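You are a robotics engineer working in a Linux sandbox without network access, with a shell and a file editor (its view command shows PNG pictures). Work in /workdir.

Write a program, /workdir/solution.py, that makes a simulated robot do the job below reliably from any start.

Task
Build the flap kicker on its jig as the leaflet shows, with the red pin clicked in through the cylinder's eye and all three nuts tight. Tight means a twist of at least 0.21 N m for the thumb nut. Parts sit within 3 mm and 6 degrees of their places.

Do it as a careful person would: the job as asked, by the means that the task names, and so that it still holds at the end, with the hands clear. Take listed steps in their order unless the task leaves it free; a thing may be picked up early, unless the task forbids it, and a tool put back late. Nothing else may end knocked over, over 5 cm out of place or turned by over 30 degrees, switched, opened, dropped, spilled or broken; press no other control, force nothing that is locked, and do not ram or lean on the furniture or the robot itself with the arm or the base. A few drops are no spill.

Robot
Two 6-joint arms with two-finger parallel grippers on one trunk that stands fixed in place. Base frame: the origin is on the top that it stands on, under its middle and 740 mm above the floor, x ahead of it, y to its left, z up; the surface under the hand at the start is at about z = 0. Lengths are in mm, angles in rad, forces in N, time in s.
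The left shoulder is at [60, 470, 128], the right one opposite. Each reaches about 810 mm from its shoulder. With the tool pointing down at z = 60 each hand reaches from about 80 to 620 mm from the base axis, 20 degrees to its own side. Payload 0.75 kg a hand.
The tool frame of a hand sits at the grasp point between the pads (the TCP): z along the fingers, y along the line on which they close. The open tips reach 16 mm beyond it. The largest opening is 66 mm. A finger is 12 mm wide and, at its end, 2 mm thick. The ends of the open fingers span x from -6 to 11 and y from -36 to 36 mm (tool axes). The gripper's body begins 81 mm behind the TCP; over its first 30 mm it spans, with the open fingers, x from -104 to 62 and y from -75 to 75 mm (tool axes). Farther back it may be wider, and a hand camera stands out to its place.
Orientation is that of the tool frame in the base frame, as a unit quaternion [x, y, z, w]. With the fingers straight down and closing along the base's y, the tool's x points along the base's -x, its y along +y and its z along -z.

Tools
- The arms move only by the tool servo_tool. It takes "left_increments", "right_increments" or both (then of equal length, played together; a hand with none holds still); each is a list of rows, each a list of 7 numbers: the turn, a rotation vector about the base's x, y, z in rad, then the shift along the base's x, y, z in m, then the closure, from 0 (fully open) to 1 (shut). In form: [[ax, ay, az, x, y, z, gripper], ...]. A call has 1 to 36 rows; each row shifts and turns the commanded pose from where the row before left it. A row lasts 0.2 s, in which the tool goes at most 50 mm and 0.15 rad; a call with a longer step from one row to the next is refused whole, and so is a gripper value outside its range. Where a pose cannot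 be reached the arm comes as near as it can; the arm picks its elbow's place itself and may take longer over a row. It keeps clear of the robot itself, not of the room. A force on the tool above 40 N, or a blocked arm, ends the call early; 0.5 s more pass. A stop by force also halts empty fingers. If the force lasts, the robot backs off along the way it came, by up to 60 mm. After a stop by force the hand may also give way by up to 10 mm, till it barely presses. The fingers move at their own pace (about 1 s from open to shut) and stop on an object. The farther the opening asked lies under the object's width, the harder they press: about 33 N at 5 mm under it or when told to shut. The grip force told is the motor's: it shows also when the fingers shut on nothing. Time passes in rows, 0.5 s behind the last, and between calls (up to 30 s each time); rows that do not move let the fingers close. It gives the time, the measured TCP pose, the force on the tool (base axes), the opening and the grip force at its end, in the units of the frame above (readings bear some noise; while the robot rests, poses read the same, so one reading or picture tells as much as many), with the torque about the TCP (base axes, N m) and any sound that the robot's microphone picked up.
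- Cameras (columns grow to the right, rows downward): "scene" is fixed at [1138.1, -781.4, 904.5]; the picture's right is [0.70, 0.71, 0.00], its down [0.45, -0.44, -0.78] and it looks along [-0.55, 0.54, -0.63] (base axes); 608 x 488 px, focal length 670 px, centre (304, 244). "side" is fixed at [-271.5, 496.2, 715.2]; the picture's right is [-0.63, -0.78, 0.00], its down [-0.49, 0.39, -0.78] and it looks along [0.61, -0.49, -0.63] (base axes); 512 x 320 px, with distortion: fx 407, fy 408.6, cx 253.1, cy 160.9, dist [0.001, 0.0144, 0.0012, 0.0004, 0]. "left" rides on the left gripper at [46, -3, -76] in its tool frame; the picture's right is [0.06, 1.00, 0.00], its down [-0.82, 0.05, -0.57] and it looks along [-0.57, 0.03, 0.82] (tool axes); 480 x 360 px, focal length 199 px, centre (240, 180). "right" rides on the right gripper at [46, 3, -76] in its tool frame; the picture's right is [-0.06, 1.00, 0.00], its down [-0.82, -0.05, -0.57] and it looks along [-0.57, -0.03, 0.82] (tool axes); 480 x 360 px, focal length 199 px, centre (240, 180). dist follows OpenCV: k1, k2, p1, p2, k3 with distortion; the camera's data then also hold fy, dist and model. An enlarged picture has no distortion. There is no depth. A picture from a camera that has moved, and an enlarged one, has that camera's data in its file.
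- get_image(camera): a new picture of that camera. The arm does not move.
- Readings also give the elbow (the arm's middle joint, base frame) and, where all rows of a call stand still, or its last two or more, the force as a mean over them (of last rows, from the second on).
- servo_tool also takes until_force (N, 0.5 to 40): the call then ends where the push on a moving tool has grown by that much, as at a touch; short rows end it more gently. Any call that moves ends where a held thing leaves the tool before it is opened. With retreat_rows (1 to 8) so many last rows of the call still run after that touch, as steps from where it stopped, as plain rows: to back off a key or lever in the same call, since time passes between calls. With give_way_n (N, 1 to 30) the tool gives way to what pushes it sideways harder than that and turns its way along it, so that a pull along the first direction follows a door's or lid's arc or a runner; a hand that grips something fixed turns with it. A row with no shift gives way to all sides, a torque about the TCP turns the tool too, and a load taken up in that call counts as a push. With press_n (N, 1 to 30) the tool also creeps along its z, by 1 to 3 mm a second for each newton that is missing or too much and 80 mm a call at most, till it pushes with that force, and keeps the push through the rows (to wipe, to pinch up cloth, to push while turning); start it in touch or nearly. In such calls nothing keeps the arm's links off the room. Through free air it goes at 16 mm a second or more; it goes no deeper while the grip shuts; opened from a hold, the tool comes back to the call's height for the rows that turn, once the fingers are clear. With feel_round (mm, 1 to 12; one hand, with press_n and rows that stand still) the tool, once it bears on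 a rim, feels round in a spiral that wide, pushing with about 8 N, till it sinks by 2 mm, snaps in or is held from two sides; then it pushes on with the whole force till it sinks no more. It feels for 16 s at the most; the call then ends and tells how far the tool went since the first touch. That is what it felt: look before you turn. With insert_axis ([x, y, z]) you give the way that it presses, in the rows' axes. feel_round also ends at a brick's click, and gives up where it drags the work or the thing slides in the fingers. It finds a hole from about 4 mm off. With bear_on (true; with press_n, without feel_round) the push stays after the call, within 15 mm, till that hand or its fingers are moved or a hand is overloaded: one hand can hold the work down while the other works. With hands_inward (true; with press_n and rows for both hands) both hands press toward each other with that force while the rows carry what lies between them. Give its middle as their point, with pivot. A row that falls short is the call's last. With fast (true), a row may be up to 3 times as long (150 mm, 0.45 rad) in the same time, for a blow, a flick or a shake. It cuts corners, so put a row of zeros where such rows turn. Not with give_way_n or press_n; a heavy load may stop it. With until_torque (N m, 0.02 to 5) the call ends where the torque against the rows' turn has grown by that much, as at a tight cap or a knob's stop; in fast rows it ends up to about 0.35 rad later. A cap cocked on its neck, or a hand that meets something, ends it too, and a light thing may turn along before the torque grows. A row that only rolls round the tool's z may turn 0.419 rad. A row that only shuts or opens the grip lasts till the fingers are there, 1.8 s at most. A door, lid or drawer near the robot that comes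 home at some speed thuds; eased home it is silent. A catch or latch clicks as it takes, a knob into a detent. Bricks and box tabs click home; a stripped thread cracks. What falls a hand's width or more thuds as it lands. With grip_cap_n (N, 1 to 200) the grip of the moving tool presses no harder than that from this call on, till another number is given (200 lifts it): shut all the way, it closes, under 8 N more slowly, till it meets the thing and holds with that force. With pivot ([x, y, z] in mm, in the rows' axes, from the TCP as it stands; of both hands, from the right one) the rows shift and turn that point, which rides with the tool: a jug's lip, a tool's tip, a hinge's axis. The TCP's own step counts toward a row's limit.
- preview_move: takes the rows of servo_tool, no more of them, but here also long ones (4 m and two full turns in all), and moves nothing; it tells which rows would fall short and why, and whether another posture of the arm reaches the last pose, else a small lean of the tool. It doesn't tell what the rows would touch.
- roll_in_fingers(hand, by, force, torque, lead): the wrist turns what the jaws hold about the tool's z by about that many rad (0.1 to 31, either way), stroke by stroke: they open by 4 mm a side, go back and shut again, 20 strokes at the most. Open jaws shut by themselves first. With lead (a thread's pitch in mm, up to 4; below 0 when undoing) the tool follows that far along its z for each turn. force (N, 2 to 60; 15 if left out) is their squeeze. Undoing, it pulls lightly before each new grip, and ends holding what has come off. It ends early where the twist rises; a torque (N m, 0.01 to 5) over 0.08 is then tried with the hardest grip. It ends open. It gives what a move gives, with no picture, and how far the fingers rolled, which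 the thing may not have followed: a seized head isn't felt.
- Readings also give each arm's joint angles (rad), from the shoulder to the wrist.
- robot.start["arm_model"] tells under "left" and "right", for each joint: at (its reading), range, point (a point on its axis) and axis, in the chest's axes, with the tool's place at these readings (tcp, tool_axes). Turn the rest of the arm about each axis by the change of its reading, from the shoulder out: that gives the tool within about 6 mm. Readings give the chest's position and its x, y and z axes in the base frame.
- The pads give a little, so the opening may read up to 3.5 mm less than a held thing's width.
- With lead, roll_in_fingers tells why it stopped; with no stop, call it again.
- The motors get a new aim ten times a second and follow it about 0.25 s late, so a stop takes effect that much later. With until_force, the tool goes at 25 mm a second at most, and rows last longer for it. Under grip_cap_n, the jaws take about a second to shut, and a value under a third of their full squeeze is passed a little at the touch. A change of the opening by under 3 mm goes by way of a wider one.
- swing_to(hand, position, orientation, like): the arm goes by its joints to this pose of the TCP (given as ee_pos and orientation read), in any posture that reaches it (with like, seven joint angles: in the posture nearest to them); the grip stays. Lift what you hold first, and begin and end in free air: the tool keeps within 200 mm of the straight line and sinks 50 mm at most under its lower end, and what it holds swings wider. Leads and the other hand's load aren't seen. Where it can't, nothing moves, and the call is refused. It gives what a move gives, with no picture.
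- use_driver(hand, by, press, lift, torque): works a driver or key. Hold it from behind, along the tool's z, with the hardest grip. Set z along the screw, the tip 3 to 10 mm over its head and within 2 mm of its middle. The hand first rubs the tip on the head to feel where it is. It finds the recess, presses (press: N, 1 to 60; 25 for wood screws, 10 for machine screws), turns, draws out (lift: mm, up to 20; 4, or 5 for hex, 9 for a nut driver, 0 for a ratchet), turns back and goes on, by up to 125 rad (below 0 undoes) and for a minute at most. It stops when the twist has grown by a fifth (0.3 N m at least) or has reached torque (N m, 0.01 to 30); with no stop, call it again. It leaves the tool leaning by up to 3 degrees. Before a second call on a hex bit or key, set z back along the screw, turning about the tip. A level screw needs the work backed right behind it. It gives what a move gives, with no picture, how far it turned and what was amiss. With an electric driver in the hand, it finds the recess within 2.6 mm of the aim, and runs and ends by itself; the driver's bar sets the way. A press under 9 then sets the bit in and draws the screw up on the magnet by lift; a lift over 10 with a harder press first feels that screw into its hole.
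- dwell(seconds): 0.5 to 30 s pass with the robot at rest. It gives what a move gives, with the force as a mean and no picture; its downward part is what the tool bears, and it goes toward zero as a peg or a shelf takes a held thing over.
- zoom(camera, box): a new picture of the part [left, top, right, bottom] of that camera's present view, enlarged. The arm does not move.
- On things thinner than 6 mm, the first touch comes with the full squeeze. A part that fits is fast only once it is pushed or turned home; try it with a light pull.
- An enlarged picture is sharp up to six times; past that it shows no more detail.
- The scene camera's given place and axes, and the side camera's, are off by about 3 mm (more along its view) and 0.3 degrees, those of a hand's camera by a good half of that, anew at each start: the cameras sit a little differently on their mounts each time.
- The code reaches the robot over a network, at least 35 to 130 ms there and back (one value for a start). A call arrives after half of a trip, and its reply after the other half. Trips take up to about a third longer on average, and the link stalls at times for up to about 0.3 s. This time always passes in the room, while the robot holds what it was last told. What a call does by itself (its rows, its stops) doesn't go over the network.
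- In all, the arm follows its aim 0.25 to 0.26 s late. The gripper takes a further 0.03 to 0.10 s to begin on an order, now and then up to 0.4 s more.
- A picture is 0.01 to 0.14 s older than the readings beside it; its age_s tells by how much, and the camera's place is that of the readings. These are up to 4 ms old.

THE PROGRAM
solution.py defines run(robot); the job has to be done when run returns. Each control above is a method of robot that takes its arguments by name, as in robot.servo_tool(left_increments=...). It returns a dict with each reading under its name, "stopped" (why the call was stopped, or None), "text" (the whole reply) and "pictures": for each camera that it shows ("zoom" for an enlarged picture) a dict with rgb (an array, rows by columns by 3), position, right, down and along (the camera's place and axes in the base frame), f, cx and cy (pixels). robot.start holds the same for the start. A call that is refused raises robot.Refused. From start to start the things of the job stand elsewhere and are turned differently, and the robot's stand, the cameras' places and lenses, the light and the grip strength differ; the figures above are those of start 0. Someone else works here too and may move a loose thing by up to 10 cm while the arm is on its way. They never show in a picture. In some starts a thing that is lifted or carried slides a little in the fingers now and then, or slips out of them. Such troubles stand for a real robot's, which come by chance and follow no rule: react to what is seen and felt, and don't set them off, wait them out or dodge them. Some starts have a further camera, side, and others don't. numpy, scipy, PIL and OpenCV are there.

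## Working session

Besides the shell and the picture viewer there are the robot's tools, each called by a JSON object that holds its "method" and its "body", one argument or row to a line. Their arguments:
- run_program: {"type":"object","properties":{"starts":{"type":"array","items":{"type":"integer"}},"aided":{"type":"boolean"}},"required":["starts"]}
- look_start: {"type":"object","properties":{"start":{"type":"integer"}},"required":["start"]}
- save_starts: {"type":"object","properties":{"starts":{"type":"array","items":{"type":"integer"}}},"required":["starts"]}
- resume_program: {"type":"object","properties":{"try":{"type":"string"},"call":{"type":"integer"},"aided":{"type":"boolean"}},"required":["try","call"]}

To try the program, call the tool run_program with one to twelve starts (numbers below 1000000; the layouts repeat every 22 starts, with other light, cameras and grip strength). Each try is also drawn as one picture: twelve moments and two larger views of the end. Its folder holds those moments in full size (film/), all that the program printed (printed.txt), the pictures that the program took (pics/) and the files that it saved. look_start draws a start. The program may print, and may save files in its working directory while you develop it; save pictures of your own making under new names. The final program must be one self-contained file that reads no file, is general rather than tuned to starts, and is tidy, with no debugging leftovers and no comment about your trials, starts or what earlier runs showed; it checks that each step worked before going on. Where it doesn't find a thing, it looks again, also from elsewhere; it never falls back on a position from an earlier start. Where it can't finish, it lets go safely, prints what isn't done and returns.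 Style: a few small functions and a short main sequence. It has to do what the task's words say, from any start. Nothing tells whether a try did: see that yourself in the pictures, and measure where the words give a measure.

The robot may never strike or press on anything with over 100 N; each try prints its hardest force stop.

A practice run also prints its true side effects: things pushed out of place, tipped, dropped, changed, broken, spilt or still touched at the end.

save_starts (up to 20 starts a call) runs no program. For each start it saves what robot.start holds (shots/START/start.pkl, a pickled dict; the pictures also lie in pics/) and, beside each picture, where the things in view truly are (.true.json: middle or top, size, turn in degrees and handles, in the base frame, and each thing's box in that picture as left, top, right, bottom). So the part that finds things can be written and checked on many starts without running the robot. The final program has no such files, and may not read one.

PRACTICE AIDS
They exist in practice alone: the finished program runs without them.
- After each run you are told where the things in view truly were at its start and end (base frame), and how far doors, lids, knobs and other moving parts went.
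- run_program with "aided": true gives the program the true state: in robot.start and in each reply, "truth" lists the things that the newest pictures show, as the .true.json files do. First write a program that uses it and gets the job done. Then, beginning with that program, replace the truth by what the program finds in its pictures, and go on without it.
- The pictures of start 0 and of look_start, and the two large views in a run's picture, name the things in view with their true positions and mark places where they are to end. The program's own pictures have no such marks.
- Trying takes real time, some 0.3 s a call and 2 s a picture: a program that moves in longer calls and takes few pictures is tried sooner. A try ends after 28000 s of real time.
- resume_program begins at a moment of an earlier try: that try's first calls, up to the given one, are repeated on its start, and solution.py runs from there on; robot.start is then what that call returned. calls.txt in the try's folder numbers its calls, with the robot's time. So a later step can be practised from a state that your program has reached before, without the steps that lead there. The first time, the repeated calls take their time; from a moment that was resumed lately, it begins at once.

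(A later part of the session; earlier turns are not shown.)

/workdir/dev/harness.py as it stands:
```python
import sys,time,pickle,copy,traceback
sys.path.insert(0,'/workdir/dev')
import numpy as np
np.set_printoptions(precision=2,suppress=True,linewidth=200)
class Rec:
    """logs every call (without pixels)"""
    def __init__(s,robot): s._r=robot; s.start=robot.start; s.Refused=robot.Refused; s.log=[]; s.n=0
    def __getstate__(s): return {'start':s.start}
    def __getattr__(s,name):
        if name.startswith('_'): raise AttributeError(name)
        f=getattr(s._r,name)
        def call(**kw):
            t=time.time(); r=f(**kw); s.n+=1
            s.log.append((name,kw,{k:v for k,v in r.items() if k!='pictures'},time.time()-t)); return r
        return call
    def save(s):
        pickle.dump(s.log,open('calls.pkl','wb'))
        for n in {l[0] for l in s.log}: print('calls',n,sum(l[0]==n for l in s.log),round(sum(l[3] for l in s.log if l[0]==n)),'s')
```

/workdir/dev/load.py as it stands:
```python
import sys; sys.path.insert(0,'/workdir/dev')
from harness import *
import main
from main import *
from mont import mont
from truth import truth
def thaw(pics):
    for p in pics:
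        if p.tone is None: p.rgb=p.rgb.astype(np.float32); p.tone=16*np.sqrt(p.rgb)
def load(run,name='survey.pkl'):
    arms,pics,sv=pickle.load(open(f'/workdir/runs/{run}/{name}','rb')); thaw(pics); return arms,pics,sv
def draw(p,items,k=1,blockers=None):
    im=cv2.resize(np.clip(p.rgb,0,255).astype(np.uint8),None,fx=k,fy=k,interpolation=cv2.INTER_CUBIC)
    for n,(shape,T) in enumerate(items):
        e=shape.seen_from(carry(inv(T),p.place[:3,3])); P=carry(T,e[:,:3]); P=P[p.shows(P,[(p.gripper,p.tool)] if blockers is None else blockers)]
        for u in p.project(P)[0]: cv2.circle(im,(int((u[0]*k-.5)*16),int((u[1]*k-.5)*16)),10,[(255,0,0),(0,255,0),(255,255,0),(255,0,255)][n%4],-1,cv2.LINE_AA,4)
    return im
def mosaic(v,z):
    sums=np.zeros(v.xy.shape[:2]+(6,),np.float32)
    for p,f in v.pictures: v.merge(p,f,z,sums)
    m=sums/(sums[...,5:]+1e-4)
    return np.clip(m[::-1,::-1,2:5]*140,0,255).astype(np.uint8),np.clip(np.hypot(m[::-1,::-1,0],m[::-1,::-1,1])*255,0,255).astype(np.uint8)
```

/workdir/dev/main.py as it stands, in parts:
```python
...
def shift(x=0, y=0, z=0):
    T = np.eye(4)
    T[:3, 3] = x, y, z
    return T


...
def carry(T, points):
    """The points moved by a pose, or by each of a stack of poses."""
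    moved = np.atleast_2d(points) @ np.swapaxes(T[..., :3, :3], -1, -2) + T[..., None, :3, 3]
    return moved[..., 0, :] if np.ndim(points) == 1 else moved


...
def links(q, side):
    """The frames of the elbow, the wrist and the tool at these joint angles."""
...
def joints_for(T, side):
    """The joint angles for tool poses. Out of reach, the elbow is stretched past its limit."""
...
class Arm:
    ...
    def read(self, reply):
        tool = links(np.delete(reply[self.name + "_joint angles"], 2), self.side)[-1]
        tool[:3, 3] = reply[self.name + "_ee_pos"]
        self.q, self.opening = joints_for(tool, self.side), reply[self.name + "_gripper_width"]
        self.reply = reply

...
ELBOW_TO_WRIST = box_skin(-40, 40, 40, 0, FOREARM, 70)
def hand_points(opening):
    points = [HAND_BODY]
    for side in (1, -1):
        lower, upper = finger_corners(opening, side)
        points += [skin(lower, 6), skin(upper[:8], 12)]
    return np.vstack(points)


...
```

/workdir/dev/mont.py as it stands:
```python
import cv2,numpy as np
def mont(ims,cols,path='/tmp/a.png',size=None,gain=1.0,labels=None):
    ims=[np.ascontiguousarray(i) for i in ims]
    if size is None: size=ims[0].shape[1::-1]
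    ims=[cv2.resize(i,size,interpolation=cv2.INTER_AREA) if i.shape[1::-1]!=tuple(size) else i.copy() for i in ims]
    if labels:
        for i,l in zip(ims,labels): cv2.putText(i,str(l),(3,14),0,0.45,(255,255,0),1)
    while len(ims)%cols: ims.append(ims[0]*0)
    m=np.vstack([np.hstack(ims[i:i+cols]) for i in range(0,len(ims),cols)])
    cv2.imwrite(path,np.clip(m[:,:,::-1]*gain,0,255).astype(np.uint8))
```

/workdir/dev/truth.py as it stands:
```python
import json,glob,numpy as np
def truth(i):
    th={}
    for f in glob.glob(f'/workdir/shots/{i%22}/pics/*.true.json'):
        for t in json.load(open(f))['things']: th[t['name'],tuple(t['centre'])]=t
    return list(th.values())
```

```bash
cd /workdir; cat > dev/t_play2.py <<'E'
exec(open('/workdir/dev/load.py').read())
import glob
for f in sorted(glob.glob('runs/012_*/calls.pkl')):
  L=pickle.load(open(f,'rb'))
  for k,(n,kw,r,t) in enumerate(L):
    if n=='servo_tool':
        extra=[l for l in r['text'].split('\n') if not l.startswith(('t:','left_','right_','chest'))]
        if extra: print(f,k,extra,r.get('left_joint angles'),r.get('right_joint angles'))
E
OMP_NUM_THREADS=1 python3 dev/t_play2.py
```

```text
runs/012_start12/calls.pkl 2 ["left joints allow a turn about the tool's z of: [2.967, -2.967]"] [0.103, -0.55, 0.0, 2.009, 0.002, 1.604, 0.0] [1.084, 0.55, 0.0, 0.654, 0.003, 1.972, 1.075]
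runs/012_start12/calls.pkl 4 ["right joints allow a turn about the tool's z of: [1.745, -4.189]"] [0.103, -0.55, 0.0, 2.009, 0.002, 1.6, 0.0] [0.86, 0.113, 0.0, 0.997, 0.304, 1.787, 1.255]
runs/012_start12/calls.pkl 6 ["right joints allow a turn about the tool's z of: [3.84, -2.269]"] [0.101, -0.55, 0.0, 2.009, 0.002, 1.6, 0.0] [1.607, -0.01, 0.0, 1.89, -0.855, 1.031, -0.792]
runs/012_start12/calls.pkl 8 ["right joints allow a turn about the tool's z of: [4.712, -1.396]"] [0.101, -0.55, 0.0, 2.009, 0.002, 1.6, 0.0] [1.321, 0.564, 0.0, 0.677, -0.323, 1.749, -1.66]
runs/012_start12/calls.pkl 10 ["right joints allow a turn about the tool's z of: [5.236, -0.873]"] [0.101, -0.55, 0.0, 2.011, 0.002, 1.6, 0.0] [1.227, -0.059, 0.0, 1.726, -0.218, 0.922, -2.155]
runs/012_start12/calls.pkl 12 ["right joints allow a turn about the tool's z of: [5.061, -0.873]"] [0.101, -0.55, 0.0, 2.011, 0.002, 1.6, 0.0] [1.044, 0.227, 0.0, 1.206, 0.063, 1.342, -2.124]
runs/012_start12/calls.pkl 14 ["right joints allow a turn about the tool's z of: [4.712, -1.222]"] [0.101, -0.55, 0.0, 2.011, 0.002, 1.6, 0.0] [1.503, -0.36, 0.0, 1.388, -0.143, 1.944, -1.712]
runs/012_start12/calls.pkl 16 ["right joints allow a turn about the tool's z of: [5.061, -0.873]"] [0.101, -0.55, 0.0, 2.011, 0.0, 1.6, 0.0] [1.185, -0.175, 0.0, 1.29, -0.213, 1.749, -2.053]
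runs/012_start12/calls.pkl 18 ["right joints allow a turn about the tool's z of: [5.411, -0.698]"] [0.101, -0.55, 0.0, 2.011, 0.0, 1.6, -0.002] [0.867, -0.117, 0.0, 1.358, -0.244, 1.463, -2.337]
runs/012_start12/calls.pkl 20 ["right joints allow a turn about the tool's z of: [5.411, -0.524]"] [0.101, -0.55, 0.0, 2.011, 0.0, 1.6, -0.002] [0.677, -0.29, 0.0, 1.524, -0.424, 1.623, -2.491]
runs/012_start12/calls.pkl 22 ["right joints allow a turn about the tool's z of: [5.585, -0.349]"] [0.101, -0.55, 0.0, 2.011, 0.0, 1.6, -0.002] [0.592, -0.7, 0.0, 1.632, -0.169, 1.925, -2.637]
runs/012_start12/calls.pkl 24 ["right joints allow a turn about the tool's z of: [2.967, -2.967]"] [0.099, -0.55, 0.0, 2.011, 0.0, 1.599, -0.002] [1.086, 0.555, 0.0, 1.052, 0.035, 1.571, 0.058]
runs/012_start12/calls.pkl 25 ["right joints allow a turn about the tool's z of: [2.967, -2.967]"] [0.099, -0.55, 0.0, 2.011, 0.0, 1.599, -0.002] [1.056, 0.571, 0.0, 1.073, 0.059, 1.557, 0.038]
runs/012_start12/calls.pkl 26 ["right joints allow a turn about the tool's z of: [2.967, -2.967]"] [0.099, -0.55, 0.0, 2.011, 0.0, 1.599, -0.002] [1.045, 0.552, 0.0, 1.093, 0.073, 1.567, 0.054]
runs/012_start12/calls.pkl 27 ["right joints allow a turn about the tool's z of: [2.967, -3.142]"] [0.099, -0.55, 0.0, 2.011, 0.0, 1.599, -0.002] [1.054, 0.538, 0.0, 1.117, 0.047, 1.541, 0.073]
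runs/012_start12/calls.pkl 28 ["right joints allow a turn about the tool's z of: [2.967, -3.142]"] [0.099, -0.55, 0.0, 2.011, 0.0, 1.599, -0.002] [1.077, 0.527, 0.0, 1.141, 0.019, 1.517, 0.103]
runs/012_start12/calls.pkl 29 ["right joints allow a turn about the tool's z of: [2.967, -2.967]"] [0.099, -0.55, 0.0, 2.011, 0.0, 1.599, -0.002] [1.066, 0.508, 0.0, 1.164, 0.045, 1.536, 0.075]
runs/012_start12/calls.pkl 30 ["right joints allow a turn about the tool's z of: [2.967, -3.142]"] [0.099, -0.55, 0.0, 2.011, 0.0, 1.599, -0.002] [1.079, 0.52, 0.0, 1.19, 0.066, 1.546, 0.099]
runs/012_start12/calls.pkl 31 ["right joints allow a turn about the tool's z of: [2.793, -3.142]"] [0.099, -0.55, 0.0, 2.011, 0.0, 1.599, -0.002] [1.049, 0.508, 0.0, 1.157, 0.049, 1.541, 0.12]
runs/012_start12/calls.pkl 32 ["right joints allow a turn about the tool's z of: [2.967, -3.142]"] [0.099, -0.55, 0.0, 2.011, 0.0, 1.599, -0.002] [1.038, 0.515, 0.0, 1.143, 0.087, 1.546, 0.099]
runs/012_start12/calls.pkl 33 ["right joints allow a turn about the tool's z of: [2.793, -3.142]"] [0.099, -0.55, 0.0, 2.011, 0.0, 1.599, -0.002] [1.033, 0.541, 0.0, 1.168, 0.054, 1.581, 0.124]
runs/012_start12/calls.pkl 34 ["right joints allow a turn about the tool's z of: [2.967, -3.142]"] [0.099, -0.55, 0.0, 2.011, 0.0, 1.599, -0.002] [1.007, 0.543, 0.0, 1.194, 0.066, 1.593, 0.108]
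runs/012_start12/calls.pkl 35 ["right joints allow a turn about the tool's z of: [2.967, -2.967]"] [0.099, -0.55, 0.0, 2.011, 0.0, 1.599, -0.002] [0.096, -0.579, 0.0, 2.007, 0.005, 1.599, -0.003]
runs/012_start12/calls.pkl 37 ["left joints allow a turn about the tool's z of: [3.84, -2.094]"] [0.819, -0.056, 0.0, 1.204, 0.241, 1.745, 0.883] [0.098, -0.55, 0.0, 2.007, -0.002, 1.6, 0.002]
runs/012_start12/calls.pkl 39 ["left joints allow a turn about the tool's z of: [2.269, -3.665]"] [1.621, -0.335, 0.0, 2.215, -0.815, 1.072, -0.75] [0.099, -0.55, 0.0, 2.009, -0.002, 1.6, 0.002]
runs/012_start12/calls.pkl 41 ["left joints allow a turn about the tool's z of: [1.92, -4.014]"] [1.396, 0.579, 0.0, 0.749, -0.49, 1.955, -1.11] [0.099, -0.548, 0.0, 2.009, -0.002, 1.6, 0.002]
runs/012_start12/calls.pkl 43 ["left joints allow a turn about the tool's z of: [1.396, -4.538]"] [1.218, -0.138, 0.0, 1.702, -0.25, 1.237, -1.607] [0.101, -0.548, 0.0, 2.011, -0.002, 1.6, 0.002]
runs/012_start12/calls.pkl 45 ["left joints allow a turn about the tool's z of: [3.491, -2.443]"] [0.274, -0.033, 0.0, 1.909, 0.935, 1.386, 0.527] [0.101, -0.548, 0.0, 2.011, -0.002, 1.6, 0.002]
runs/012_start12/calls.pkl 46 ["left joints allow a turn about the tool's z of: [3.491, -2.443]"] [0.267, -0.031, 0.0, 1.913, 0.946, 1.388, 0.538] [0.101, -0.548, 0.0, 2.011, -0.002, 1.6, 0.002]
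runs/012_start12/calls.pkl 48 ["left joints allow a turn about the tool's z of: [4.363, -1.745]"] [1.114, -0.323, 0.0, 1.349, 0.333, 2.025, 1.312] [0.101, -0.548, 0.0, 2.011, -0.002, 1.6, 0.002]
runs/012_start12/calls.pkl 50 ["left joints allow a turn about the tool's z of: [4.014, -1.92]"] [0.92, -0.037, 0.0, 1.084, 0.194, 1.979, 1.03] [0.101, -0.548, 0.0, 2.011, -0.002, 1.6, 0.002]
runs/012_start12/calls.pkl 52 ["left joints allow a turn about the tool's z of: [3.665, -2.269]"] [0.686, 0.117, 0.0, 0.953, 0.105, 1.854, 0.74] [0.101, -0.548, 0.0, 2.011, -0.002, 1.6, 0.002]
runs/012_start12/calls.pkl 54 ["left joints allow a turn about the tool's z of: [3.142, -2.793]"] [0.175, -0.154, 0.0, 1.248, 0.044, 1.915, 0.225] [0.101, -0.548, 0.0, 2.011, -0.002, 1.6, 0.002]
runs/012_start12/calls.pkl 56 ["left joints allow a turn about the tool's z of: [3.665, -2.443]"] [0.621, -0.747, 0.0, 1.655, -0.035, 2.107, 0.62] [0.101, -0.548, 0.0, 2.011, -0.002, 1.6, 0.002]
runs/012_start12/calls.pkl 58 ["left joints allow a turn about the tool's z of: [2.967, -2.967]"] [0.965, 0.225, 0.0, 1.557, 0.075, 1.398, -0.021] [0.101, -0.548, 0.0, 2.011, -0.002, 1.6, 0.002]
runs/012_start12/calls.pkl 59 ["left joints allow a turn about the tool's z of: [2.967, -2.967]"] [0.934, 0.239, 0.0, 1.578, 0.105, 1.381, -0.042] [0.101, -0.548, 0.0, 2.011, -0.002, 1.6, 0.002]
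runs/012_start12/calls.pkl 60 ["left joints allow a turn about the tool's z of: [2.967, -2.967]"] [0.923, 0.22, 0.0, 1.595, 0.122, 1.389, -0.031] [0.103, -0.548, 0.0, 2.011, -0.002, 1.6, 0.002]
runs/012_start12/calls.pkl 61 ["left joints allow a turn about the tool's z of: [2.967, -2.967]"] [0.929, 0.202, 0.0, 1.621, 0.089, 1.365, -0.009] [0.103, -0.548, 0.0, 2.011, -0.002, 1.6, 0.002]
runs/012_start12/calls.pkl 62 ["left joints allow a turn about the tool's z of: [2.967, -2.967]"] [0.948, 0.194, 0.0, 1.642, 0.066, 1.346, 0.014] [0.103, -0.548, 0.0, 2.011, -0.002, 1.6, 0.002]
runs/012_start12/calls.pkl 63 ["left joints allow a turn about the tool's z of: [2.967, -2.967]"] [0.946, 0.175, 0.0, 1.669, 0.089, 1.361, -0.009] [0.103, -0.548, 0.0, 2.011, -0.002, 1.6, 0.002]
runs/012_start12/calls.pkl 64 ["left joints allow a turn about the tool's z of: [2.967, -2.967]"] [0.949, 0.194, 0.0, 1.691, 0.113, 1.374, 0.016] [0.103, -0.548, 0.0, 2.011, -0.002, 1.6, 0.002]
runs/012_start12/calls.pkl 65 ["left joints allow a turn about the tool's z of: [2.967, -2.967]"] [0.927, 0.168, 0.0, 1.672, 0.096, 1.36, 0.038] [0.103, -0.548, 0.0, 2.011, -0.002, 1.6, 0.002]
runs/012_start12/calls.pkl 66 ["left joints allow a turn about the tool's z of: [2.967, -2.967]"] [0.918, 0.185, 0.0, 1.648, 0.126, 1.374, 0.026] [0.103, -0.548, 0.0, 2.011, -0.002, 1.6, 0.002]
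runs/012_start12/calls.pkl 67 ["left joints allow a turn about the tool's z of: [2.967, -2.967]"] [0.911, 0.206, 0.0, 1.679, 0.098, 1.403, 0.045] [0.103, -0.548, 0.0, 2.011, -0.002, 1.6, 0.002]
runs/012_start12/calls.pkl 68 ["left joints allow a turn about the tool's z of: [2.967, -2.967]"] [0.883, 0.202, 0.0, 1.707, 0.117, 1.415, 0.031] [0.103, -0.548, 0.0, 2.011, -0.002, 1.6, 0.002]
runs/012_start12/calls.pkl 69 ["left joints allow a turn about the tool's z of: [2.967, -2.967]"] [0.101, -0.564, 0.0, 1.995, -0.007, 1.604, -0.005] [0.103, -0.548, 0.0, 2.011, -0.002, 1.6, 0.002]
runs/012_start2/calls.pkl 2 ["left joints allow a turn about the tool's z of: [2.967, -2.967]"] [0.101, -0.553, 0.0, 2.007, 0.0, 1.599, 0.003] [0.897, 0.283, 0.0, 1.03, 0.0, 1.861, 0.892]
runs/012_start2/calls.pkl 4 ["right joints allow a turn about the tool's z of: [1.745, -4.189]"] [0.101, -0.548, 0.0, 2.007, 0.0, 1.6, 0.003] [0.866, 0.117, 0.0, 0.977, 0.305, 1.792, 1.264]
runs/012_start2/calls.pkl 6 ["right joints allow a turn about the tool's z of: [3.84, -2.269]"] [0.101, -0.546, 0.0, 2.009, 0.0, 1.6, 0.003] [1.703, -0.283, 0.0, 2.171, -0.953, 1.037, -0.768]
runs/012_start2/calls.pkl 8 ["right joints allow a turn about the tool's z of: [3.665, -2.269]"] [0.101, -0.546, 0.0, 2.009, 0.0, 1.6, 0.003] [1.491, 0.637, 0.0, 0.618, -0.567, 2.0, -0.66]
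runs/012_start2/calls.pkl 10 ["right joints allow a turn about the tool's z of: [5.411, -0.524]"] [0.101, -0.546, 0.0, 2.009, 0.0, 1.6, 0.003] [1.204, -0.257, 0.0, 1.855, -0.258, 0.96, -2.482]
runs/012_start2/calls.pkl 12 ["right joints allow a turn about the tool's z of: [5.585, -0.349]"] [0.101, -0.546, 0.0, 2.009, 0.0, 1.6, 0.003] [1.134, 0.356, 0.0, 0.927, -0.154, 1.653, -2.588]
runs/012_start2/calls.pkl 14 ["right joints allow a turn about the tool's z of: [4.712, -1.222]"] [0.101, -0.546, 0.0, 2.009, 0.0, 1.6, 0.003] [1.475, -0.356, 0.0, 1.388, -0.227, 1.85, -1.785]
runs/012_start2/calls.pkl 16 ["right joints allow a turn about the tool's z of: [5.061, -0.873]"] [0.101, -0.546, 0.0, 2.009, 0.0, 1.6, 0.003] [1.173, -0.183, 0.0, 1.295, -0.307, 1.649, -2.112]
runs/012_start2/calls.pkl 18 ["right joints allow a turn about the tool's z of: [5.236, -0.698]"] [0.101, -0.546, 0.0, 2.009, 0.0, 1.6, 0.003] [1.028, 0.19, 0.0, 0.937, -0.496, 1.644, -2.279]
runs/012_start2/calls.pkl 20 ["right joints allow a turn about the tool's z of: [5.76, -0.175]"] [0.101, -0.546, 0.0, 2.009, 0.0, 1.6, 0.003] [0.482, 0.033, 0.0, 1.063, -0.382, 1.752, -2.786]
runs/012_start2/calls.pkl 22 ["right joints allow a turn about the tool's z of: [5.236, -0.698]"] [0.101, -0.546, 0.0, 2.009, 0.0, 1.602, 0.003] [1.065, -0.494, 0.0, 1.543, -0.497, 1.96, -2.281]
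runs/012_start2/calls.pkl 24 ["right joints allow a turn about the tool's z of: [2.967, -2.967]"] [0.101, -0.545, 0.0, 2.009, 0.0, 1.602, 0.002] [1.038, 0.222, 0.0, 1.571, -0.058, 1.3, -0.033]
runs/012_start2/calls.pkl 25 ["right joints allow a turn about the tool's z of: [2.967, -2.967]"] [0.101, -0.545, 0.0, 2.009, 0.0, 1.602, 0.002] [1.016, 0.236, 0.0, 1.585, -0.03, 1.286, -0.054]
runs/012_start2/calls.pkl 26 ["right joints allow a turn about the tool's z of: [2.967, -2.967]"] [0.101, -0.545, 0.0, 2.009, 0.0, 1.602, 0.002] [1.002, 0.22, 0.0, 1.593, -0.014, 1.302, -0.042]
runs/012_start2/calls.pkl 27 ["right joints allow a turn about the tool's z of: [2.967, -2.967]"] [0.101, -0.545, 0.0, 2.009, 0.0, 1.602, 0.002] [1.009, 0.201, 0.0, 1.625, -0.044, 1.274, -0.023]
runs/012_start2/calls.pkl 28 ["right joints allow a turn about the tool's z of: [2.967, -2.967]"] [0.101, -0.545, 0.0, 2.009, 0.0, 1.602, 0.002] [1.031, 0.192, 0.0, 1.644, -0.072, 1.257, 0.007]
runs/012_start2/calls.pkl 29 ["right joints allow a turn about the tool's z of: [2.967, -2.967]"] [0.101, -0.545, 0.0, 2.009, 0.0, 1.602, 0.002] [1.026, 0.169, 0.0, 1.672, -0.047, 1.271, -0.017]
runs/012_start2/calls.pkl 30 ["right joints allow a turn about the tool's z of: [2.967, -2.967]"] [0.101, -0.545, 0.0, 2.009, 0.0, 1.602, 0.002] [1.031, 0.187, 0.0, 1.698, -0.024, 1.276, 0.007]
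runs/012_start2/calls.pkl 31 ["right joints allow a turn about the tool's z of: [2.967, -2.967]"] [0.101, -0.545, 0.0, 2.009, 0.0, 1.602, 0.002] [1.007, 0.166, 0.0, 1.676, -0.04, 1.265, 0.028]
runs/012_start2/calls.pkl 32 ["right joints allow a turn about the tool's z of: [2.967, -2.967]"] [0.101, -0.545, 0.0, 2.009, 0.0, 1.602, 0.002] [0.998, 0.182, 0.0, 1.649, -0.007, 1.279, 0.012]
runs/012_start2/calls.pkl 33 ["right joints allow a turn about the tool's z of: [2.967, -2.967]"] [0.101, -0.545, 0.0, 2.009, 0.0, 1.602, 0.002] [0.991, 0.204, 0.0, 1.684, -0.037, 1.307, 0.03]
runs/012_start2/calls.pkl 34 ["right joints allow a turn about the tool's z of: [2.967, -2.967]"] [0.101, -0.545, 0.0, 2.009, 0.0, 1.602, 0.002] [0.965, 0.201, 0.0, 1.712, -0.021, 1.318, 0.014]
runs/012_start2/calls.pkl 35 ["right joints allow a turn about the tool's z of: [2.967, -2.967]"] [0.101, -0.545, 0.0, 2.009, 0.0, 1.602, 0.002] [0.099, -0.562, 0.0, 1.993, -0.002, 1.606, 0.002]
runs/012_start2/calls.pkl 37 ["left joints allow a turn about the tool's z of: [4.189, -1.92]"] [1.058, 0.131, 0.0, 0.967, 0.169, 1.747, 1.124] [0.099, -0.552, 0.0, 2.007, -0.002, 1.599, 0.002]
runs/012_start2/calls.pkl 39 ["left joints allow a turn about the tool's z of: [2.094, -3.84]"] [1.639, -0.017, 0.0, 1.899, -0.888, 0.995, -0.827] [0.099, -0.552, 0.0, 2.009, -0.002, 1.599, 0.002]
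runs/012_start2/calls.pkl 41 ["left joints allow a turn about the tool's z of: [1.92, -4.014]"] [1.454, 0.593, 0.0, 0.696, -0.469, 1.77, -1.126] [0.099, -0.55, 0.0, 2.009, -0.002, 1.599, 0.002]
runs/012_start2/calls.pkl 43 ["left joints allow a turn about the tool's z of: [3.665, -2.269]"] [0.564, 0.091, 0.0, 1.782, 0.911, 1.148, 0.66] [0.101, -0.55, 0.0, 2.011, -0.002, 1.599, 0.002]
runs/012_start2/calls.pkl 45 ["left joints allow a turn about the tool's z of: [2.967, -2.967]"] [0.705, 0.639, 0.0, 0.656, 0.564, 1.833, 0.051] [0.101, -0.55, 0.0, 2.011, -0.002, 1.599, 0.002]
runs/012_start2/calls.pkl 47 ["left joints allow a turn about the tool's z of: [4.189, -1.745]"] [1.122, -0.312, 0.0, 1.361, 0.284, 1.988, 1.213] [0.101, -0.55, 0.0, 2.011, -0.002, 1.599, 0.002]
runs/012_start2/calls.pkl 49 ["left joints allow a turn about the tool's z of: [3.84, -2.094]"] [0.929, -0.024, 0.0, 1.073, 0.138, 1.936, 0.942] [0.101, -0.55, 0.0, 2.011, -0.002, 1.599, 0.002]
runs/012_start2/calls.pkl 51 ["left joints allow a turn about the tool's z of: [3.665, -2.269]"] [0.691, 0.119, 0.0, 0.963, 0.047, 1.812, 0.648] [0.101, -0.55, 0.0, 2.011, -0.002, 1.597, 0.002]
runs/012_start2/calls.pkl 53 ["left joints allow a turn about the tool's z of: [3.142, -2.793]"] [0.178, -0.154, 0.0, 1.264, -0.005, 1.866, 0.134] [0.101, -0.55, 0.0, 2.011, -0.002, 1.597, 0.003]
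< truncated lines 79-200 >
...569, 0.0, 1.066, 0.11, 1.618, 0.035]
runs/012_start6/calls.pkl 27 ["right joints allow a turn about the tool's z of: [2.967, -2.967]"] [0.099, -0.546, 0.0, 2.009, 0.002, 1.6, -0.003] [1.031, 0.552, 0.0, 1.096, 0.077, 1.588, 0.056]
runs/012_start6/calls.pkl 28 ["right joints allow a turn about the tool's z of: [2.967, -3.142]"] [0.099, -0.546, 0.0, 2.009, 0.002, 1.6, -0.003] [1.047, 0.543, 0.0, 1.115, 0.054, 1.567, 0.079]
runs/012_start6/calls.pkl 29 ["right joints allow a turn about the tool's z of: [2.967, -2.967]"] [0.099, -0.546, 0.0, 2.009, 0.002, 1.6, -0.003] [1.044, 0.518, 0.0, 1.148, 0.075, 1.583, 0.059]
runs/012_start6/calls.pkl 30 ["right joints allow a turn about the tool's z of: [2.967, -3.142]"] [0.099, -0.546, 0.0, 2.009, 0.002, 1.6, -0.003] [1.047, 0.529, 0.0, 1.176, 0.101, 1.593, 0.079]
runs/012_start6/calls.pkl 31 ["right joints allow a turn about the tool's z of: [2.793, -3.142]"] [0.099, -0.546, 0.0, 2.009, 0.002, 1.6, -0.003] [1.025, 0.518, 0.0, 1.143, 0.08, 1.581, 0.105]
runs/012_start6/calls.pkl 32 ["right joints allow a turn about the tool's z of: [2.967, -3.142]"] [0.099, -0.546, 0.0, 2.009, 0.002, 1.6, -0.003] [1.014, 0.531, 0.0, 1.117, 0.115, 1.6, 0.087]
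runs/012_start6/calls.pkl 33 ["right joints allow a turn about the tool's z of: [2.793, -3.142]"] [0.099, -0.546, 0.0, 2.009, 0.002, 1.6, -0.003] [1.002, 0.555, 0.0, 1.145, 0.089, 1.63, 0.105]
runs/012_start6/calls.pkl 34 ["right joints allow a turn about the tool's z of: [2.967, -3.142]"] [0.099, -0.546, 0.0, 2.009, 0.002, 1.6, -0.003] [0.979, 0.557, 0.0, 1.168, 0.101, 1.646, 0.098]
runs/012_start6/calls.pkl 35 ["right joints allow a turn about the tool's z of: [2.967, -2.967]"] [0.099, -0.546, 0.0, 2.009, 0.002, 1.6, -0.003] [0.096, -0.571, 0.0, 1.997, 0.003, 1.602, -0.002]
runs/012_start6/calls.pkl 37 ["left joints allow a turn about the tool's z of: [3.84, -2.094]"] [0.796, -0.003, 0.0, 1.133, 0.253, 1.775, 0.857] [0.098, -0.55, 0.0, 2.005, 0.002, 1.6, 0.0]
runs/012_start6/calls.pkl 39 ["left joints allow a turn about the tool's z of: [2.269, -3.84]"] [1.677, -0.321, 0.0, 2.19, -0.949, 1.051, -0.787] [0.098, -0.55, 0.0, 2.007, 0.002, 1.6, 0.0]
runs/012_start6/calls.pkl 41 ["left joints allow a turn about the tool's z of: [1.745, -4.189]"] [1.363, 0.454, 0.0, 0.845, -0.452, 1.852, -1.176] [0.098, -0.55, 0.0, 2.009, 0.002, 1.6, 0.0]
runs/012_start6/calls.pkl 43 ["left joints allow a turn about the tool's z of: [0.698, -5.236]"] [1.154, -0.353, 0.0, 1.983, -0.225, 0.901, -2.3] [0.098, -0.55, 0.0, 2.009, 0.002, 1.6, 0.0]
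runs/012_start6/calls.pkl 45 ["left joints allow a turn about the tool's z of: [0.873, -5.061]"] [1.068, 0.162, 0.0, 1.227, -0.115, 1.508, -2.124] [0.098, -0.548, 0.0, 2.009, 0.002, 1.6, 0.0]
runs/012_start6/calls.pkl 47 ["left joints allow a turn about the tool's z of: [1.222, -4.712]"] [1.471, -0.342, 0.0, 1.346, -0.208, 1.934, -1.787] [0.099, -0.548, 0.0, 2.009, 0.002, 1.6, 0.0]
runs/012_start6/calls.pkl 49 ["left joints allow a turn about the tool's z of: [0.873, -5.061]"] [1.154, -0.183, 0.0, 1.278, -0.284, 1.716, -2.126] [0.099, -0.548, 0.0, 2.011, 0.002, 1.6, 0.0]
runs/012_start6/calls.pkl 51 ["left joints allow a turn about the tool's z of: [0.524, -5.411]"] [0.843, -0.122, 0.0, 1.344, -0.297, 1.429, -2.403] [0.099, -0.548, 0.0, 2.011, 0.002, 1.6, 0.0]
runs/012_start6/calls.pkl 53 ["left joints allow a turn about the tool's z of: [0.349, -5.585]"] [0.649, -0.302, 0.0, 1.504, -0.49, 1.597, -2.562] [0.099, -0.548, 0.0, 2.011, 0.002, 1.599, 0.0]
runs/012_start6/calls.pkl 55 ["left joints allow a turn about the tool's z of: [0.349, -5.76]"] [0.538, -0.681, 0.0, 1.588, -0.223, 1.902, -2.719] [0.099, -0.548, 0.0, 2.011, 0.002, 1.599, 0.0]
runs/012_start6/calls.pkl 57 ["left joints allow a turn about the tool's z of: [2.967, -2.967]"] [1.018, 0.243, 0.0, 1.527, -0.047, 1.372, -0.058] [0.099, -0.548, 0.0, 2.011, 0.002, 1.599, 0.0]
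runs/012_start6/calls.pkl 58 ["left joints allow a turn about the tool's z of: [2.967, -3.142]"] [0.991, 0.257, 0.0, 1.559, -0.019, 1.351, -0.08] [0.099, -0.548, 0.0, 2.011, 0.002, 1.599, 0.0]
runs/012_start6/calls.pkl 59 ["left joints allow a turn about the tool's z of: [2.967, -2.967]"] [0.981, 0.236, 0.0, 1.567, -0.005, 1.372, -0.061] [0.099, -0.548, 0.0, 2.011, 0.002, 1.599, 0.0]
runs/012_start6/calls.pkl 60 ["left joints allow a turn about the tool's z of: [2.967, -2.967]"] [0.986, 0.218, 0.0, 1.595, -0.037, 1.342, -0.047] [0.099, -0.548, 0.0, 2.011, 0.002, 1.599, 0.0]
runs/012_start6/calls.pkl 61 ["left joints allow a turn about the tool's z of: [2.967, -2.967]"] [1.004, 0.206, 0.0, 1.621, -0.061, 1.319, -0.019] [0.099, -0.548, 0.0, 2.011, 0.002, 1.599, 0.0]
runs/012_start6/calls.pkl 62 ["left joints allow a turn about the tool's z of: [2.967, -2.967]"] [1.004, 0.188, 0.0, 1.642, -0.037, 1.34, -0.035] [0.099, -0.548, 0.0, 2.011, 0.002, 1.599, 0.0]
runs/012_start6/calls.pkl 63 ["left joints allow a turn about the tool's z of: [2.967, -2.967]"] [1.009, 0.209, 0.0, 1.667, -0.014, 1.351, -0.012] [0.099, -0.548, 0.0, 2.011, 0.002, 1.599, 0.0]
runs/012_start6/calls.pkl 64 ["left joints allow a turn about the tool's z of: [2.967, -2.967]"] [0.986, 0.182, 0.0, 1.648, -0.03, 1.335, 0.009] [0.099, -0.548, 0.0, 2.011, 0.002, 1.599, 0.0]
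runs/012_start6/calls.pkl 65 ["left joints allow a turn about the tool's z of: [2.967, -2.967]"] [0.979, 0.201, 0.0, 1.625, 0.002, 1.347, -0.005] [0.099, -0.548, 0.0, 2.011, 0.002, 1.599, 0.0]
runs/012_start6/calls.pkl 66 ["left joints allow a turn about the tool's z of: [2.967, -2.967]"] [0.97, 0.222, 0.0, 1.662, -0.024, 1.374, 0.009] [0.099, -0.548, 0.0, 2.011, 0.002, 1.599, 0.0]
runs/012_start6/calls.pkl 67 ["left joints allow a turn about the tool's z of: [2.967, -2.967]"] [0.942, 0.22, 0.0, 1.682, -0.01, 1.391, -0.002] [0.099, -0.548, 0.0, 2.011, 0.002, 1.599, 0.0]
runs/012_start6/calls.pkl 68 ["left joints allow a turn about the tool's z of: [2.967, -2.967]"] [0.105, -0.564, 0.0, 1.997, -0.003, 1.6, -0.002] [0.099, -0.548, 0.0, 2.011, 0.002, 1.599, 0.0]
runs/012_start8/calls.pkl 2 ["left joints allow a turn about the tool's z of: [2.967, -2.967]"] [0.099, -0.55, 0.0, 2.007, 0.003, 1.599, -0.002] [0.691, 0.059, 0.0, 1.459, -0.002, 1.655, 0.684]
runs/012_start8/calls.pkl 4 ["right joints allow a turn about the tool's z of: [1.92, -4.014]"] [0.099, -0.55, 0.0, 2.007, 0.0, 1.6, -0.002] [0.965, 0.03, 0.0, 1.101, 0.194, 1.735, 1.031]
runs/012_start8/calls.pkl 6 ["right joints allow a turn about the tool's z of: [3.84, -2.094]"] [0.099, -0.548, 0.0, 2.007, 0.0, 1.602, -0.002] [1.618, -0.394, 0.0, 2.271, -0.899, 0.969, -0.86]
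runs/012_start8/calls.pkl 8 ["right joints allow a turn about the tool's z of: [4.538, -1.396]"] [0.099, -0.548, 0.0, 2.007, 0.0, 1.602, -0.002] [1.454, 0.464, 0.0, 0.935, -0.536, 1.84, -1.623]
runs/012_start8/calls.pkl 10 ["right joints allow a turn about the tool's z of: [2.618, -3.491]"] [0.101, -0.548, 0.0, 2.009, -0.002, 1.602, -0.002] [0.319, -0.024, 0.0, 1.909, 0.866, 1.367, 0.445]
runs/012_start8/calls.pkl 11 ["right joints allow a turn about the tool's z of: [2.443, -3.491]"] [0.101, -0.548, 0.0, 2.009, -0.002, 1.602, -0.002] [0.312, -0.028, 0.0, 1.916, 0.878, 1.363, 0.454]
runs/012_start8/calls.pkl 13 ["right joints allow a turn about the tool's z of: [1.222, -4.887]"] [0.101, -0.548, 0.0, 2.009, -0.002, 1.602, -0.002] [0.578, 0.342, 0.0, 1.124, 0.555, 1.698, 1.831]
runs/012_start8/calls.pkl 15 ["right joints allow a turn about the tool's z of: [1.745, -4.189]"] [0.101, -0.548, 0.0, 2.009, -0.002, 1.602, -0.002] [1.126, -0.311, 0.0, 1.351, 0.26, 2.025, 1.199]
runs/012_start8/calls.pkl 17 ["right joints allow a turn about the tool's z of: [2.094, -3.84]"] [0.101, -0.548, 0.0, 2.009, -0.002, 1.602, -0.002] [0.922, -0.021, 0.0, 1.068, 0.126, 1.976, 0.894]
runs/012_start8/calls.pkl 19 ["right joints allow a turn about the tool's z of: [2.443, -3.665]"] [0.101, -0.548, 0.0, 2.009, -0.002, 1.602, 0.0] [0.684, 0.117, 0.0, 0.969, 0.03, 1.841, 0.611]
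runs/012_start8/calls.pkl 21 ["right joints allow a turn about the tool's z of: [2.967, -3.142]"] [0.101, -0.548, 0.0, 2.009, -0.002, 1.602, 0.0] [0.175, -0.159, 0.0, 1.264, -0.023, 1.895, 0.091]
runs/012_start8/calls.pkl 23 ["right joints allow a turn about the tool's z of: [2.443, -3.491]"] [0.101, -0.548, 0.0, 2.009, -0.002, 1.602, 0.0] [0.611, -0.745, 0.0, 1.653, -0.106, 2.105, 0.482]
runs/012_start8/calls.pkl 25 ["right joints allow a turn about the tool's z of: [3.142, -2.793]"] [0.101, -0.548, 0.0, 2.009, -0.002, 1.6, 0.0] [1.016, 0.241, 0.0, 1.55, -0.003, 1.393, -0.098]
runs/012_start8/calls.pkl 26 ["right joints allow a turn about the tool's z of: [3.142, -2.793]"] [0.101, -0.548, 0.0, 2.009, -0.002, 1.6, 0.0] [0.991, 0.25, 0.0, 1.574, 0.026, 1.37, -0.122]
runs/012_start8/calls.pkl 27 ["right joints allow a turn about the tool's z of: [3.142, -2.967]"] [0.101, -0.548, 0.0, 2.009, -0.002, 1.6, 0.0] [0.984, 0.232, 0.0, 1.585, 0.037, 1.386, -0.099]
runs/012_start8/calls.pkl 28 ["right joints allow a turn about the tool's z of: [3.142, -2.967]"] [0.101, -0.546, 0.0, 2.009, -0.002, 1.6, 0.0] [0.991, 0.216, 0.0, 1.611, 0.005, 1.361, -0.086]
runs/012_start8/calls.pkl 29 ["right joints allow a turn about the tool's z of: [2.967, -2.967]"] [0.101, -0.546, 0.0, 2.009, -0.002, 1.6, 0.0] [1.007, 0.209, 0.0, 1.628, -0.016, 1.342, -0.065]
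runs/012_start8/calls.pkl 30 ["right joints allow a turn about the tool's z of: [3.142, -2.967]"] [0.101, -0.546, 0.0, 2.009, -0.002, 1.6, 0.0] [1.005, 0.183, 0.0, 1.658, 0.007, 1.354, -0.08]
runs/012_start8/calls.pkl 31 ["right joints allow a turn about the tool's z of: [2.967, -2.967]"] [0.101, -0.546, 0.0, 2.009, -0.002, 1.6, 0.0] [1.009, 0.206, 0.0, 1.684, 0.031, 1.367, -0.061]
runs/012_start8/calls.pkl 32 ["right joints allow a turn about the tool's z of: [2.967, -2.967]"] [0.101, -0.546, 0.0, 2.009, -0.002, 1.6, 0.0] [0.984, 0.176, 0.0, 1.662, 0.016, 1.356, -0.038]
runs/012_start8/calls.pkl 33 ["right joints allow a turn about the tool's z of: [2.967, -2.967]"] [0.101, -0.546, 0.0, 2.009, -0.002, 1.6, 0.0] [0.976, 0.197, 0.0, 1.639, 0.045, 1.372, -0.054]
runs/012_start8/calls.pkl 34 ["right joints allow a turn about the tool's z of: [2.967, -2.967]"] [0.101, -0.546, 0.0, 2.009, -0.002, 1.6, 0.0] [0.969, 0.222, 0.0, 1.672, 0.016, 1.4, -0.033]
runs/012_start8/calls.pkl 35 ["right joints allow a turn about the tool's z of: [2.967, -2.967]"] [0.101, -0.546, 0.0, 2.009, -0.002, 1.6, 0.0] [0.942, 0.218, 0.0, 1.691, 0.03, 1.412, -0.044]
runs/012_start8/calls.pkl 36 ["right joints allow a turn about the tool's z of: [2.967, -2.967]"] [0.101, -0.546, 0.0, 2.009, -0.002, 1.6, 0.0] [0.096, -0.562, 0.0, 1.993, -0.002, 1.607, -0.007]
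runs/012_start8/calls.pkl 38 ["left joints allow a turn about the tool's z of: [4.014, -1.92]"] [1.011, 0.237, 0.0, 0.82, 0.187, 1.796, 1.08] [0.094, -0.55, 0.0, 2.005, -0.002, 1.6, -0.003]
runs/012_start8/calls.pkl 40 ["left joints allow a turn about the tool's z of: [2.094, -3.84]"] [1.616, -0.024, 0.0, 1.904, -0.894, 1.005, -0.831] [0.096, -0.55, 0.0, 2.007, -0.002, 1.599, -0.003]
runs/012_start8/calls.pkl 42 ["left joints allow a turn about the tool's z of: [1.92, -4.014]"] [1.447, 0.581, 0.0, 0.7, -0.476, 1.777, -1.117] [0.096, -0.55, 0.0, 2.009, -0.002, 1.599, -0.003]
runs/012_start8/calls.pkl 44 ["left joints allow a turn about the tool's z of: [3.665, -2.269]"] [0.555, 0.11, 0.0, 1.738, 0.894, 1.192, 0.67] [0.098, -0.55, 0.0, 2.009, 0.0, 1.599, -0.002]
runs/012_start8/calls.pkl 46 ["left joints allow a turn about the tool's z of: [5.061, -1.047]"] [1.129, -0.255, 0.0, 2.079, 0.065, 0.56, 1.988] [0.098, -0.55, 0.0, 2.009, 0.0, 1.599, -0.002]
runs/012_start8/calls.pkl 48 ["left joints allow a turn about the tool's z of: [4.189, -1.745]"] [1.105, -0.314, 0.0, 1.346, 0.272, 2.021, 1.21] [0.098, -0.55, 0.0, 2.009, 0.0, 1.599, -0.002]
runs/012_start8/calls.pkl 50 ["left joints allow a turn about the tool's z of: [3.84, -2.094]"] [0.904, -0.021, 0.0, 1.065, 0.122, 1.972, 0.932] [0.098, -0.55, 0.0, 2.011, 0.0, 1.599, -0.002]
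runs/012_start8/calls.pkl 52 ["left joints allow a turn about the tool's z of: [3.665, -2.269]"] [0.675, 0.113, 0.0, 0.955, 0.038, 1.843, 0.641] [0.098, -0.55, 0.0, 2.011, 0.0, 1.599, -0.002]
runs/012_start8/calls.pkl 54 ["left joints allow a turn about the tool's z of: [3.142, -2.793]"] [0.164, -0.138, 0.0, 1.225, -0.021, 1.911, 0.126] [0.099, -0.55, 0.0, 2.011, 0.0, 1.599, -0.002]
runs/012_start8/calls.pkl 56 ["left joints allow a turn about the tool's z of: [3.491, -2.443]"] [0.574, -0.749, 0.0, 1.656, -0.096, 2.086, 0.497] [0.099, -0.55, 0.0, 2.011, 0.0, 1.599, -0.002]
runs/012_start8/calls.pkl 58 ["left joints allow a turn about the tool's z of: [2.967, -2.967]"] [1.096, 0.543, 0.0, 1.07, 0.014, 1.548, 0.023] [0.099, -0.55, 0.0, 2.011, 0.0, 1.599, -0.002]
runs/012_start8/calls.pkl 59 ["left joints allow a turn about the tool's z of: [2.967, -2.967]"] [1.07, 0.559, 0.0, 1.094, 0.042, 1.536, 0.003] [0.099, -0.55, 0.0, 2.011, 0.0, 1.599, -0.002]
runs/012_start8/calls.pkl 60 ["left joints allow a turn about the tool's z of: [2.967, -2.967]"] [1.059, 0.548, 0.0, 1.098, 0.054, 1.552, 0.017] [0.099, -0.55, 0.0, 2.011, 0.0, 1.599, -0.002]
runs/012_start8/calls.pkl 61 ["left joints allow a turn about the tool's z of: [2.967, -2.967]"] [1.065, 0.525, 0.0, 1.133, 0.028, 1.522, 0.035] [0.099, -0.55, 0.0, 2.011, 0.0, 1.599, -0.002]
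runs/012_start8/calls.pkl 62 ["left joints allow a turn about the tool's z of: [3.142, -2.967]"] [1.087, 0.52, 0.0, 1.148, 0.0, 1.504, 0.061] [0.099, -0.55, 0.0, 2.011, 0.0, 1.599, -0.002]
runs/012_start8/calls.pkl 63 ["left joints allow a turn about the tool's z of: [2.967, -2.967]"] [1.084, 0.501, 0.0, 1.169, 0.021, 1.524, 0.038] [0.099, -0.55, 0.0, 2.011, 0.0, 1.599, -0.002]
runs/012_start8/calls.pkl 64 ["left joints allow a turn about the tool's z of: [2.967, -2.967]"] [1.086, 0.515, 0.0, 1.189, 0.049, 1.538, 0.061] [0.099, -0.55, 0.0, 2.011, 0.0, 1.599, -0.002]
runs/012_start8/calls.pkl 65 ["left joints allow a turn about the tool's z of: [3.142, -2.967]"] [1.065, 0.499, 0.0, 1.166, 0.033, 1.525, 0.087] [0.099, -0.55, 0.0, 2.011, 0.0, 1.599, -0.002]
runs/012_start8/calls.pkl 66 ["left joints allow a turn about the tool's z of: [2.967, -2.967]"] [1.054, 0.503, 0.0, 1.154, 0.065, 1.532, 0.065] [0.099, -0.55, 0.0, 2.011, 0.0, 1.599, -0.002]
runs/012_start8/calls.pkl 67 ["left joints allow a turn about the tool's z of: [3.142, -2.967]"] [1.047, 0.531, 0.0, 1.18, 0.033, 1.562, 0.091] [0.099, -0.55, 0.0, 2.011, 0.0, 1.599, -0.002]
runs/012_start8/calls.pkl 68 ["left joints allow a turn about the tool's z of: [3.142, -2.967]"] [1.021, 0.531, 0.0, 1.204, 0.049, 1.576, 0.073] [0.099, -0.55, 0.0, 2.011, 0.0, 1.599, -0.002]
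runs/012_start8/calls.pkl 69 ["left joints allow a turn about the tool's z of: [2.967, -2.967]"] [0.103, -0.567, 0.0, 1.997, -0.005, 1.602, 0.009] [0.099, -0.55, 0.0, 2.011, 0.0, 1.599, -0.002]
```

```bash
cd /workdir; cat > dev/t_play2.py <<'E'
exec(open('/workdir/dev/load.py').read())
import glob
for f in sorted(glob.glob('runs/012_*/calls.pkl')):
  L=pickle.load(open(f,'rb'))
  for k,(n,kw,r,t) in enumerate(L):
    if n=='servo_tool':
        extra=[l for l in r['text'].split('\n') if not l.startswith(('t:','left_','right_','chest','left joints allow','right joints allow'))]
        if extra: print(f,k,extra)
L=pickle.load(open('runs/012_start5/calls.pkl','rb'))
print([k for k in L[-2][2] if k!='text'])
# replay command for left arm
cmd=None
for k,(n,kw,r,t) in enumerate(L):
    if n=='swing_to' and kw['hand']=='left':
        cmd=shift(*kw['position']); cmd[:3,:3]=Rotation.from_quat(kw['orientation']).as_matrix()
    if n=='servo_tool' and 'left_increments' in kw:
        qs=[]
        for row in kw['left_increments']:
            cmd[:3,:3]=Rotation.from_rotvec(row[:3]).as_matrix()@cmd[:3,:3]; cmd[:3,3]+=np.array(row[3:6])*1000; qs.append(joints_for(cmd,1))
        if k<62: print(k,len(qs),(1000*(qs[-1]-np.delete(r['left_joint angles'],2))).round(),np.min(qs,0)[[2,4]],np.max(qs,0)[[2,4]])
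E
OMP_NUM_THREADS=1 python3 dev/t_play2.py | cut -c1-400 | head -30
```

```text
runs/012_start5/calls.pkl 42 ["left hand out of reach, approached as far as the arm can: row 24 (row 24: the arm would meet the robot's body; short by 4.0 mm and 0.035 rad)"]
['stopped', 't', 'left_ee_pos', 'left_orientation', 'left_contact_force', 'left_ft_torque', 'left_gripper_width', 'left_grasp_force', 'left_joint angles', 'left_elbow', 'right_ee_pos', 'right_orientation', 'right_contact_force', 'right_ft_torque', 'right_gripper_width', 'right_grasp_force', 'right_joint angles', 'right_elbow', "left joints allow a turn about the tool's z of", 'chest position', 'ch
2 13 [ -2. -12.  -2.  -2.  -3.  -3.] [1.26 1.6 ] [2.01 1.82]
40 17 [  2.  -7. -18.   4.  -1.   4.] [0.97 1.61] [1.96 1.68]
42 28 [  54.  -26.   46.  -85.  -43. -107.] [1.   1.13] [1.67 1.66]
44 15 [  46. -166.  292.  -34. -192. -105.] [0.59 1.16] [1.62 1.91]
46 14 [  26.  -63.   80.   -1. -107. -172.] [0.66 1.08] [1.49 1.71]
48 36 [ 47. -29. -13. -85.   4. -94.] [1.49 0.91] [1.85 1.07]
49 5 [  36.  -23.  -17.  -69.   22. -109.] [1.87 0.9 ] [1.88 0.91]
51 14 [ 107.    5.  -22.  -43.   31. -113.] [1.29 0.94] [1.85 2.03]
53 8 [  72.    9.  -21.  -56.   33. -157.] [1.03 1.98] [1.27 2.02]
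55 8 [  64.  -24.   23.  -78.   13. -160.] [0.91 1.86] [1.02 1.97]
57 11 [  69.  -72.   75.  -86.  -14. -160.] [0.94 1.87] [1.26 1.9 ]
59 11 [ 335.  -32.   30. -143.   46.   63.] [1.28 1.9 ] [1.71 2.05]
61 22 [  63.   19.  -46.  -66.    9. -154.] [0.88 1.65] [1.68 2.04]
```

```bash
cd /workdir; cat > dev/t_play2.py <<'E'
exec(open('/workdir/dev/load.py').read())
import glob
def replay(f,hand,side):
  L=pickle.load(open(f,'rb')); cmd=None; out=[]
  for k,(n,kw,r,t) in enumerate(L):
    if n=='swing_to' and kw['hand']==hand:
        cmd=shift(*kw['position']); cmd[:3,:3]=Rotation.from_quat(kw['orientation']).as_matrix()
    if n=='servo_tool' and hand+'_increments' in kw:
        for i,row in enumerate(kw[hand+'_increments']):
            cmd[:3,:3]=Rotation.from_rotvec(row[:3]).as_matrix()@cmd[:3,:3]; cmd[:3,3]+=np.array(row[3:6])*1000
            P=carry(cmd,hand_points(66)); d=norm(P[:,:2],axis=1); E=carry(links(joints_for(cmd,side),side)[0],ELBOW_TO_WRIST)
            out.append((round(d.min()),k,i+1,hand_points(66)[d.argmin()].round().tolist(),P[d.argmin()].round().tolist(),round(norm(E[:,:2],axis=1).min())))
        if 'out of reach' in r['text']: print([x for x in r if x.startswith(hand+' ')]);break
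  return out
o=replay('runs/012_start5/calls.pkl','left',1)
for x in o[-8:]: print(x)
for f in sorted(glob.glob('runs/012_*/calls.pkl')):
    print(min(replay(f,'left',1)),min(replay(f,'right',-1)))
E
OMP_NUM_THREADS=1 python3 dev/t_play2.py | cut -c1-400 | head -30
```

```text
['left hand out of reach, approached as far as the arm can', "left joints allow a turn about the tool's z of"]
(7, 42, 21, [-88.0, -33.0, -114.0], [6.0, 3.0, 280.0], 73)
(7, 42, 22, [-88.0, -33.0, -101.0], [4.0, 6.0, 259.0], 74)
(8, 42, 23, [-103.0, -33.0, -88.0], [-8.0, -0.0, 235.0], 73)
(5, 42, 24, [-58.0, 33.0, -140.0], [4.0, 3.0, 317.0], 74)
(2, 42, 25, [-58.0, 33.0, -127.0], [-0.0, 2.0, 299.0], 76)
(2, 42, 26, [-58.0, 33.0, -114.0], [2.0, -1.0, 285.0], 75)
(1, 42, 27, [-58.0, 33.0, -114.0], [-1.0, 0.0, 284.0], 75)
(1, 42, 28, [-58.0, 33.0, -114.0], [-1.0, 0.0, 284.0], 75)
(50, 41, 11, [-118.0, 20.0, -140.0], [47.0, 17.0, 447.0], 93) (7, 8, 4, [-118.0, -33.0, -140.0], [2.0, -6.0, 360.0], 111)
(4, 41, 4, [-118.0, 33.0, -114.0], [2.0, 4.0, 341.0], 117) (17, 8, 13, [-118.0, 33.0, -140.0], [17.0, -3.0, 428.0], 58)
(44, 41, 12, [-118.0, -20.0, -140.0], [41.0, 18.0, 414.0], 69) (7, 8, 4, [-118.0, -33.0, -127.0], [4.0, -6.0, 356.0], 116)
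['left hand out of reach, approached as far as the arm can', "left joints allow a turn about the tool's z of"]
(1, 42, 27, [-58.0, 33.0, -114.0], [-1.0, 0.0, 284.0], 75) (13, 9, 21, [-118.0, 33.0, -140.0], [13.0, 2.0, 337.0], 55)
(51, 41, 12, [-118.0, 20.0, -140.0], [44.0, 26.0, 467.0], 100) (24, 8, 4, [-118.0, -33.0, -114.0], [10.0, -22.0, 343.0], 137)
(12, 42, 4, [-118.0, 33.0, -127.0], [5.0, 11.0, 349.0], 118) (43, 8, 21, [-118.0, 20.0, -140.0], [43.0, -6.0, 321.0], 78)
```

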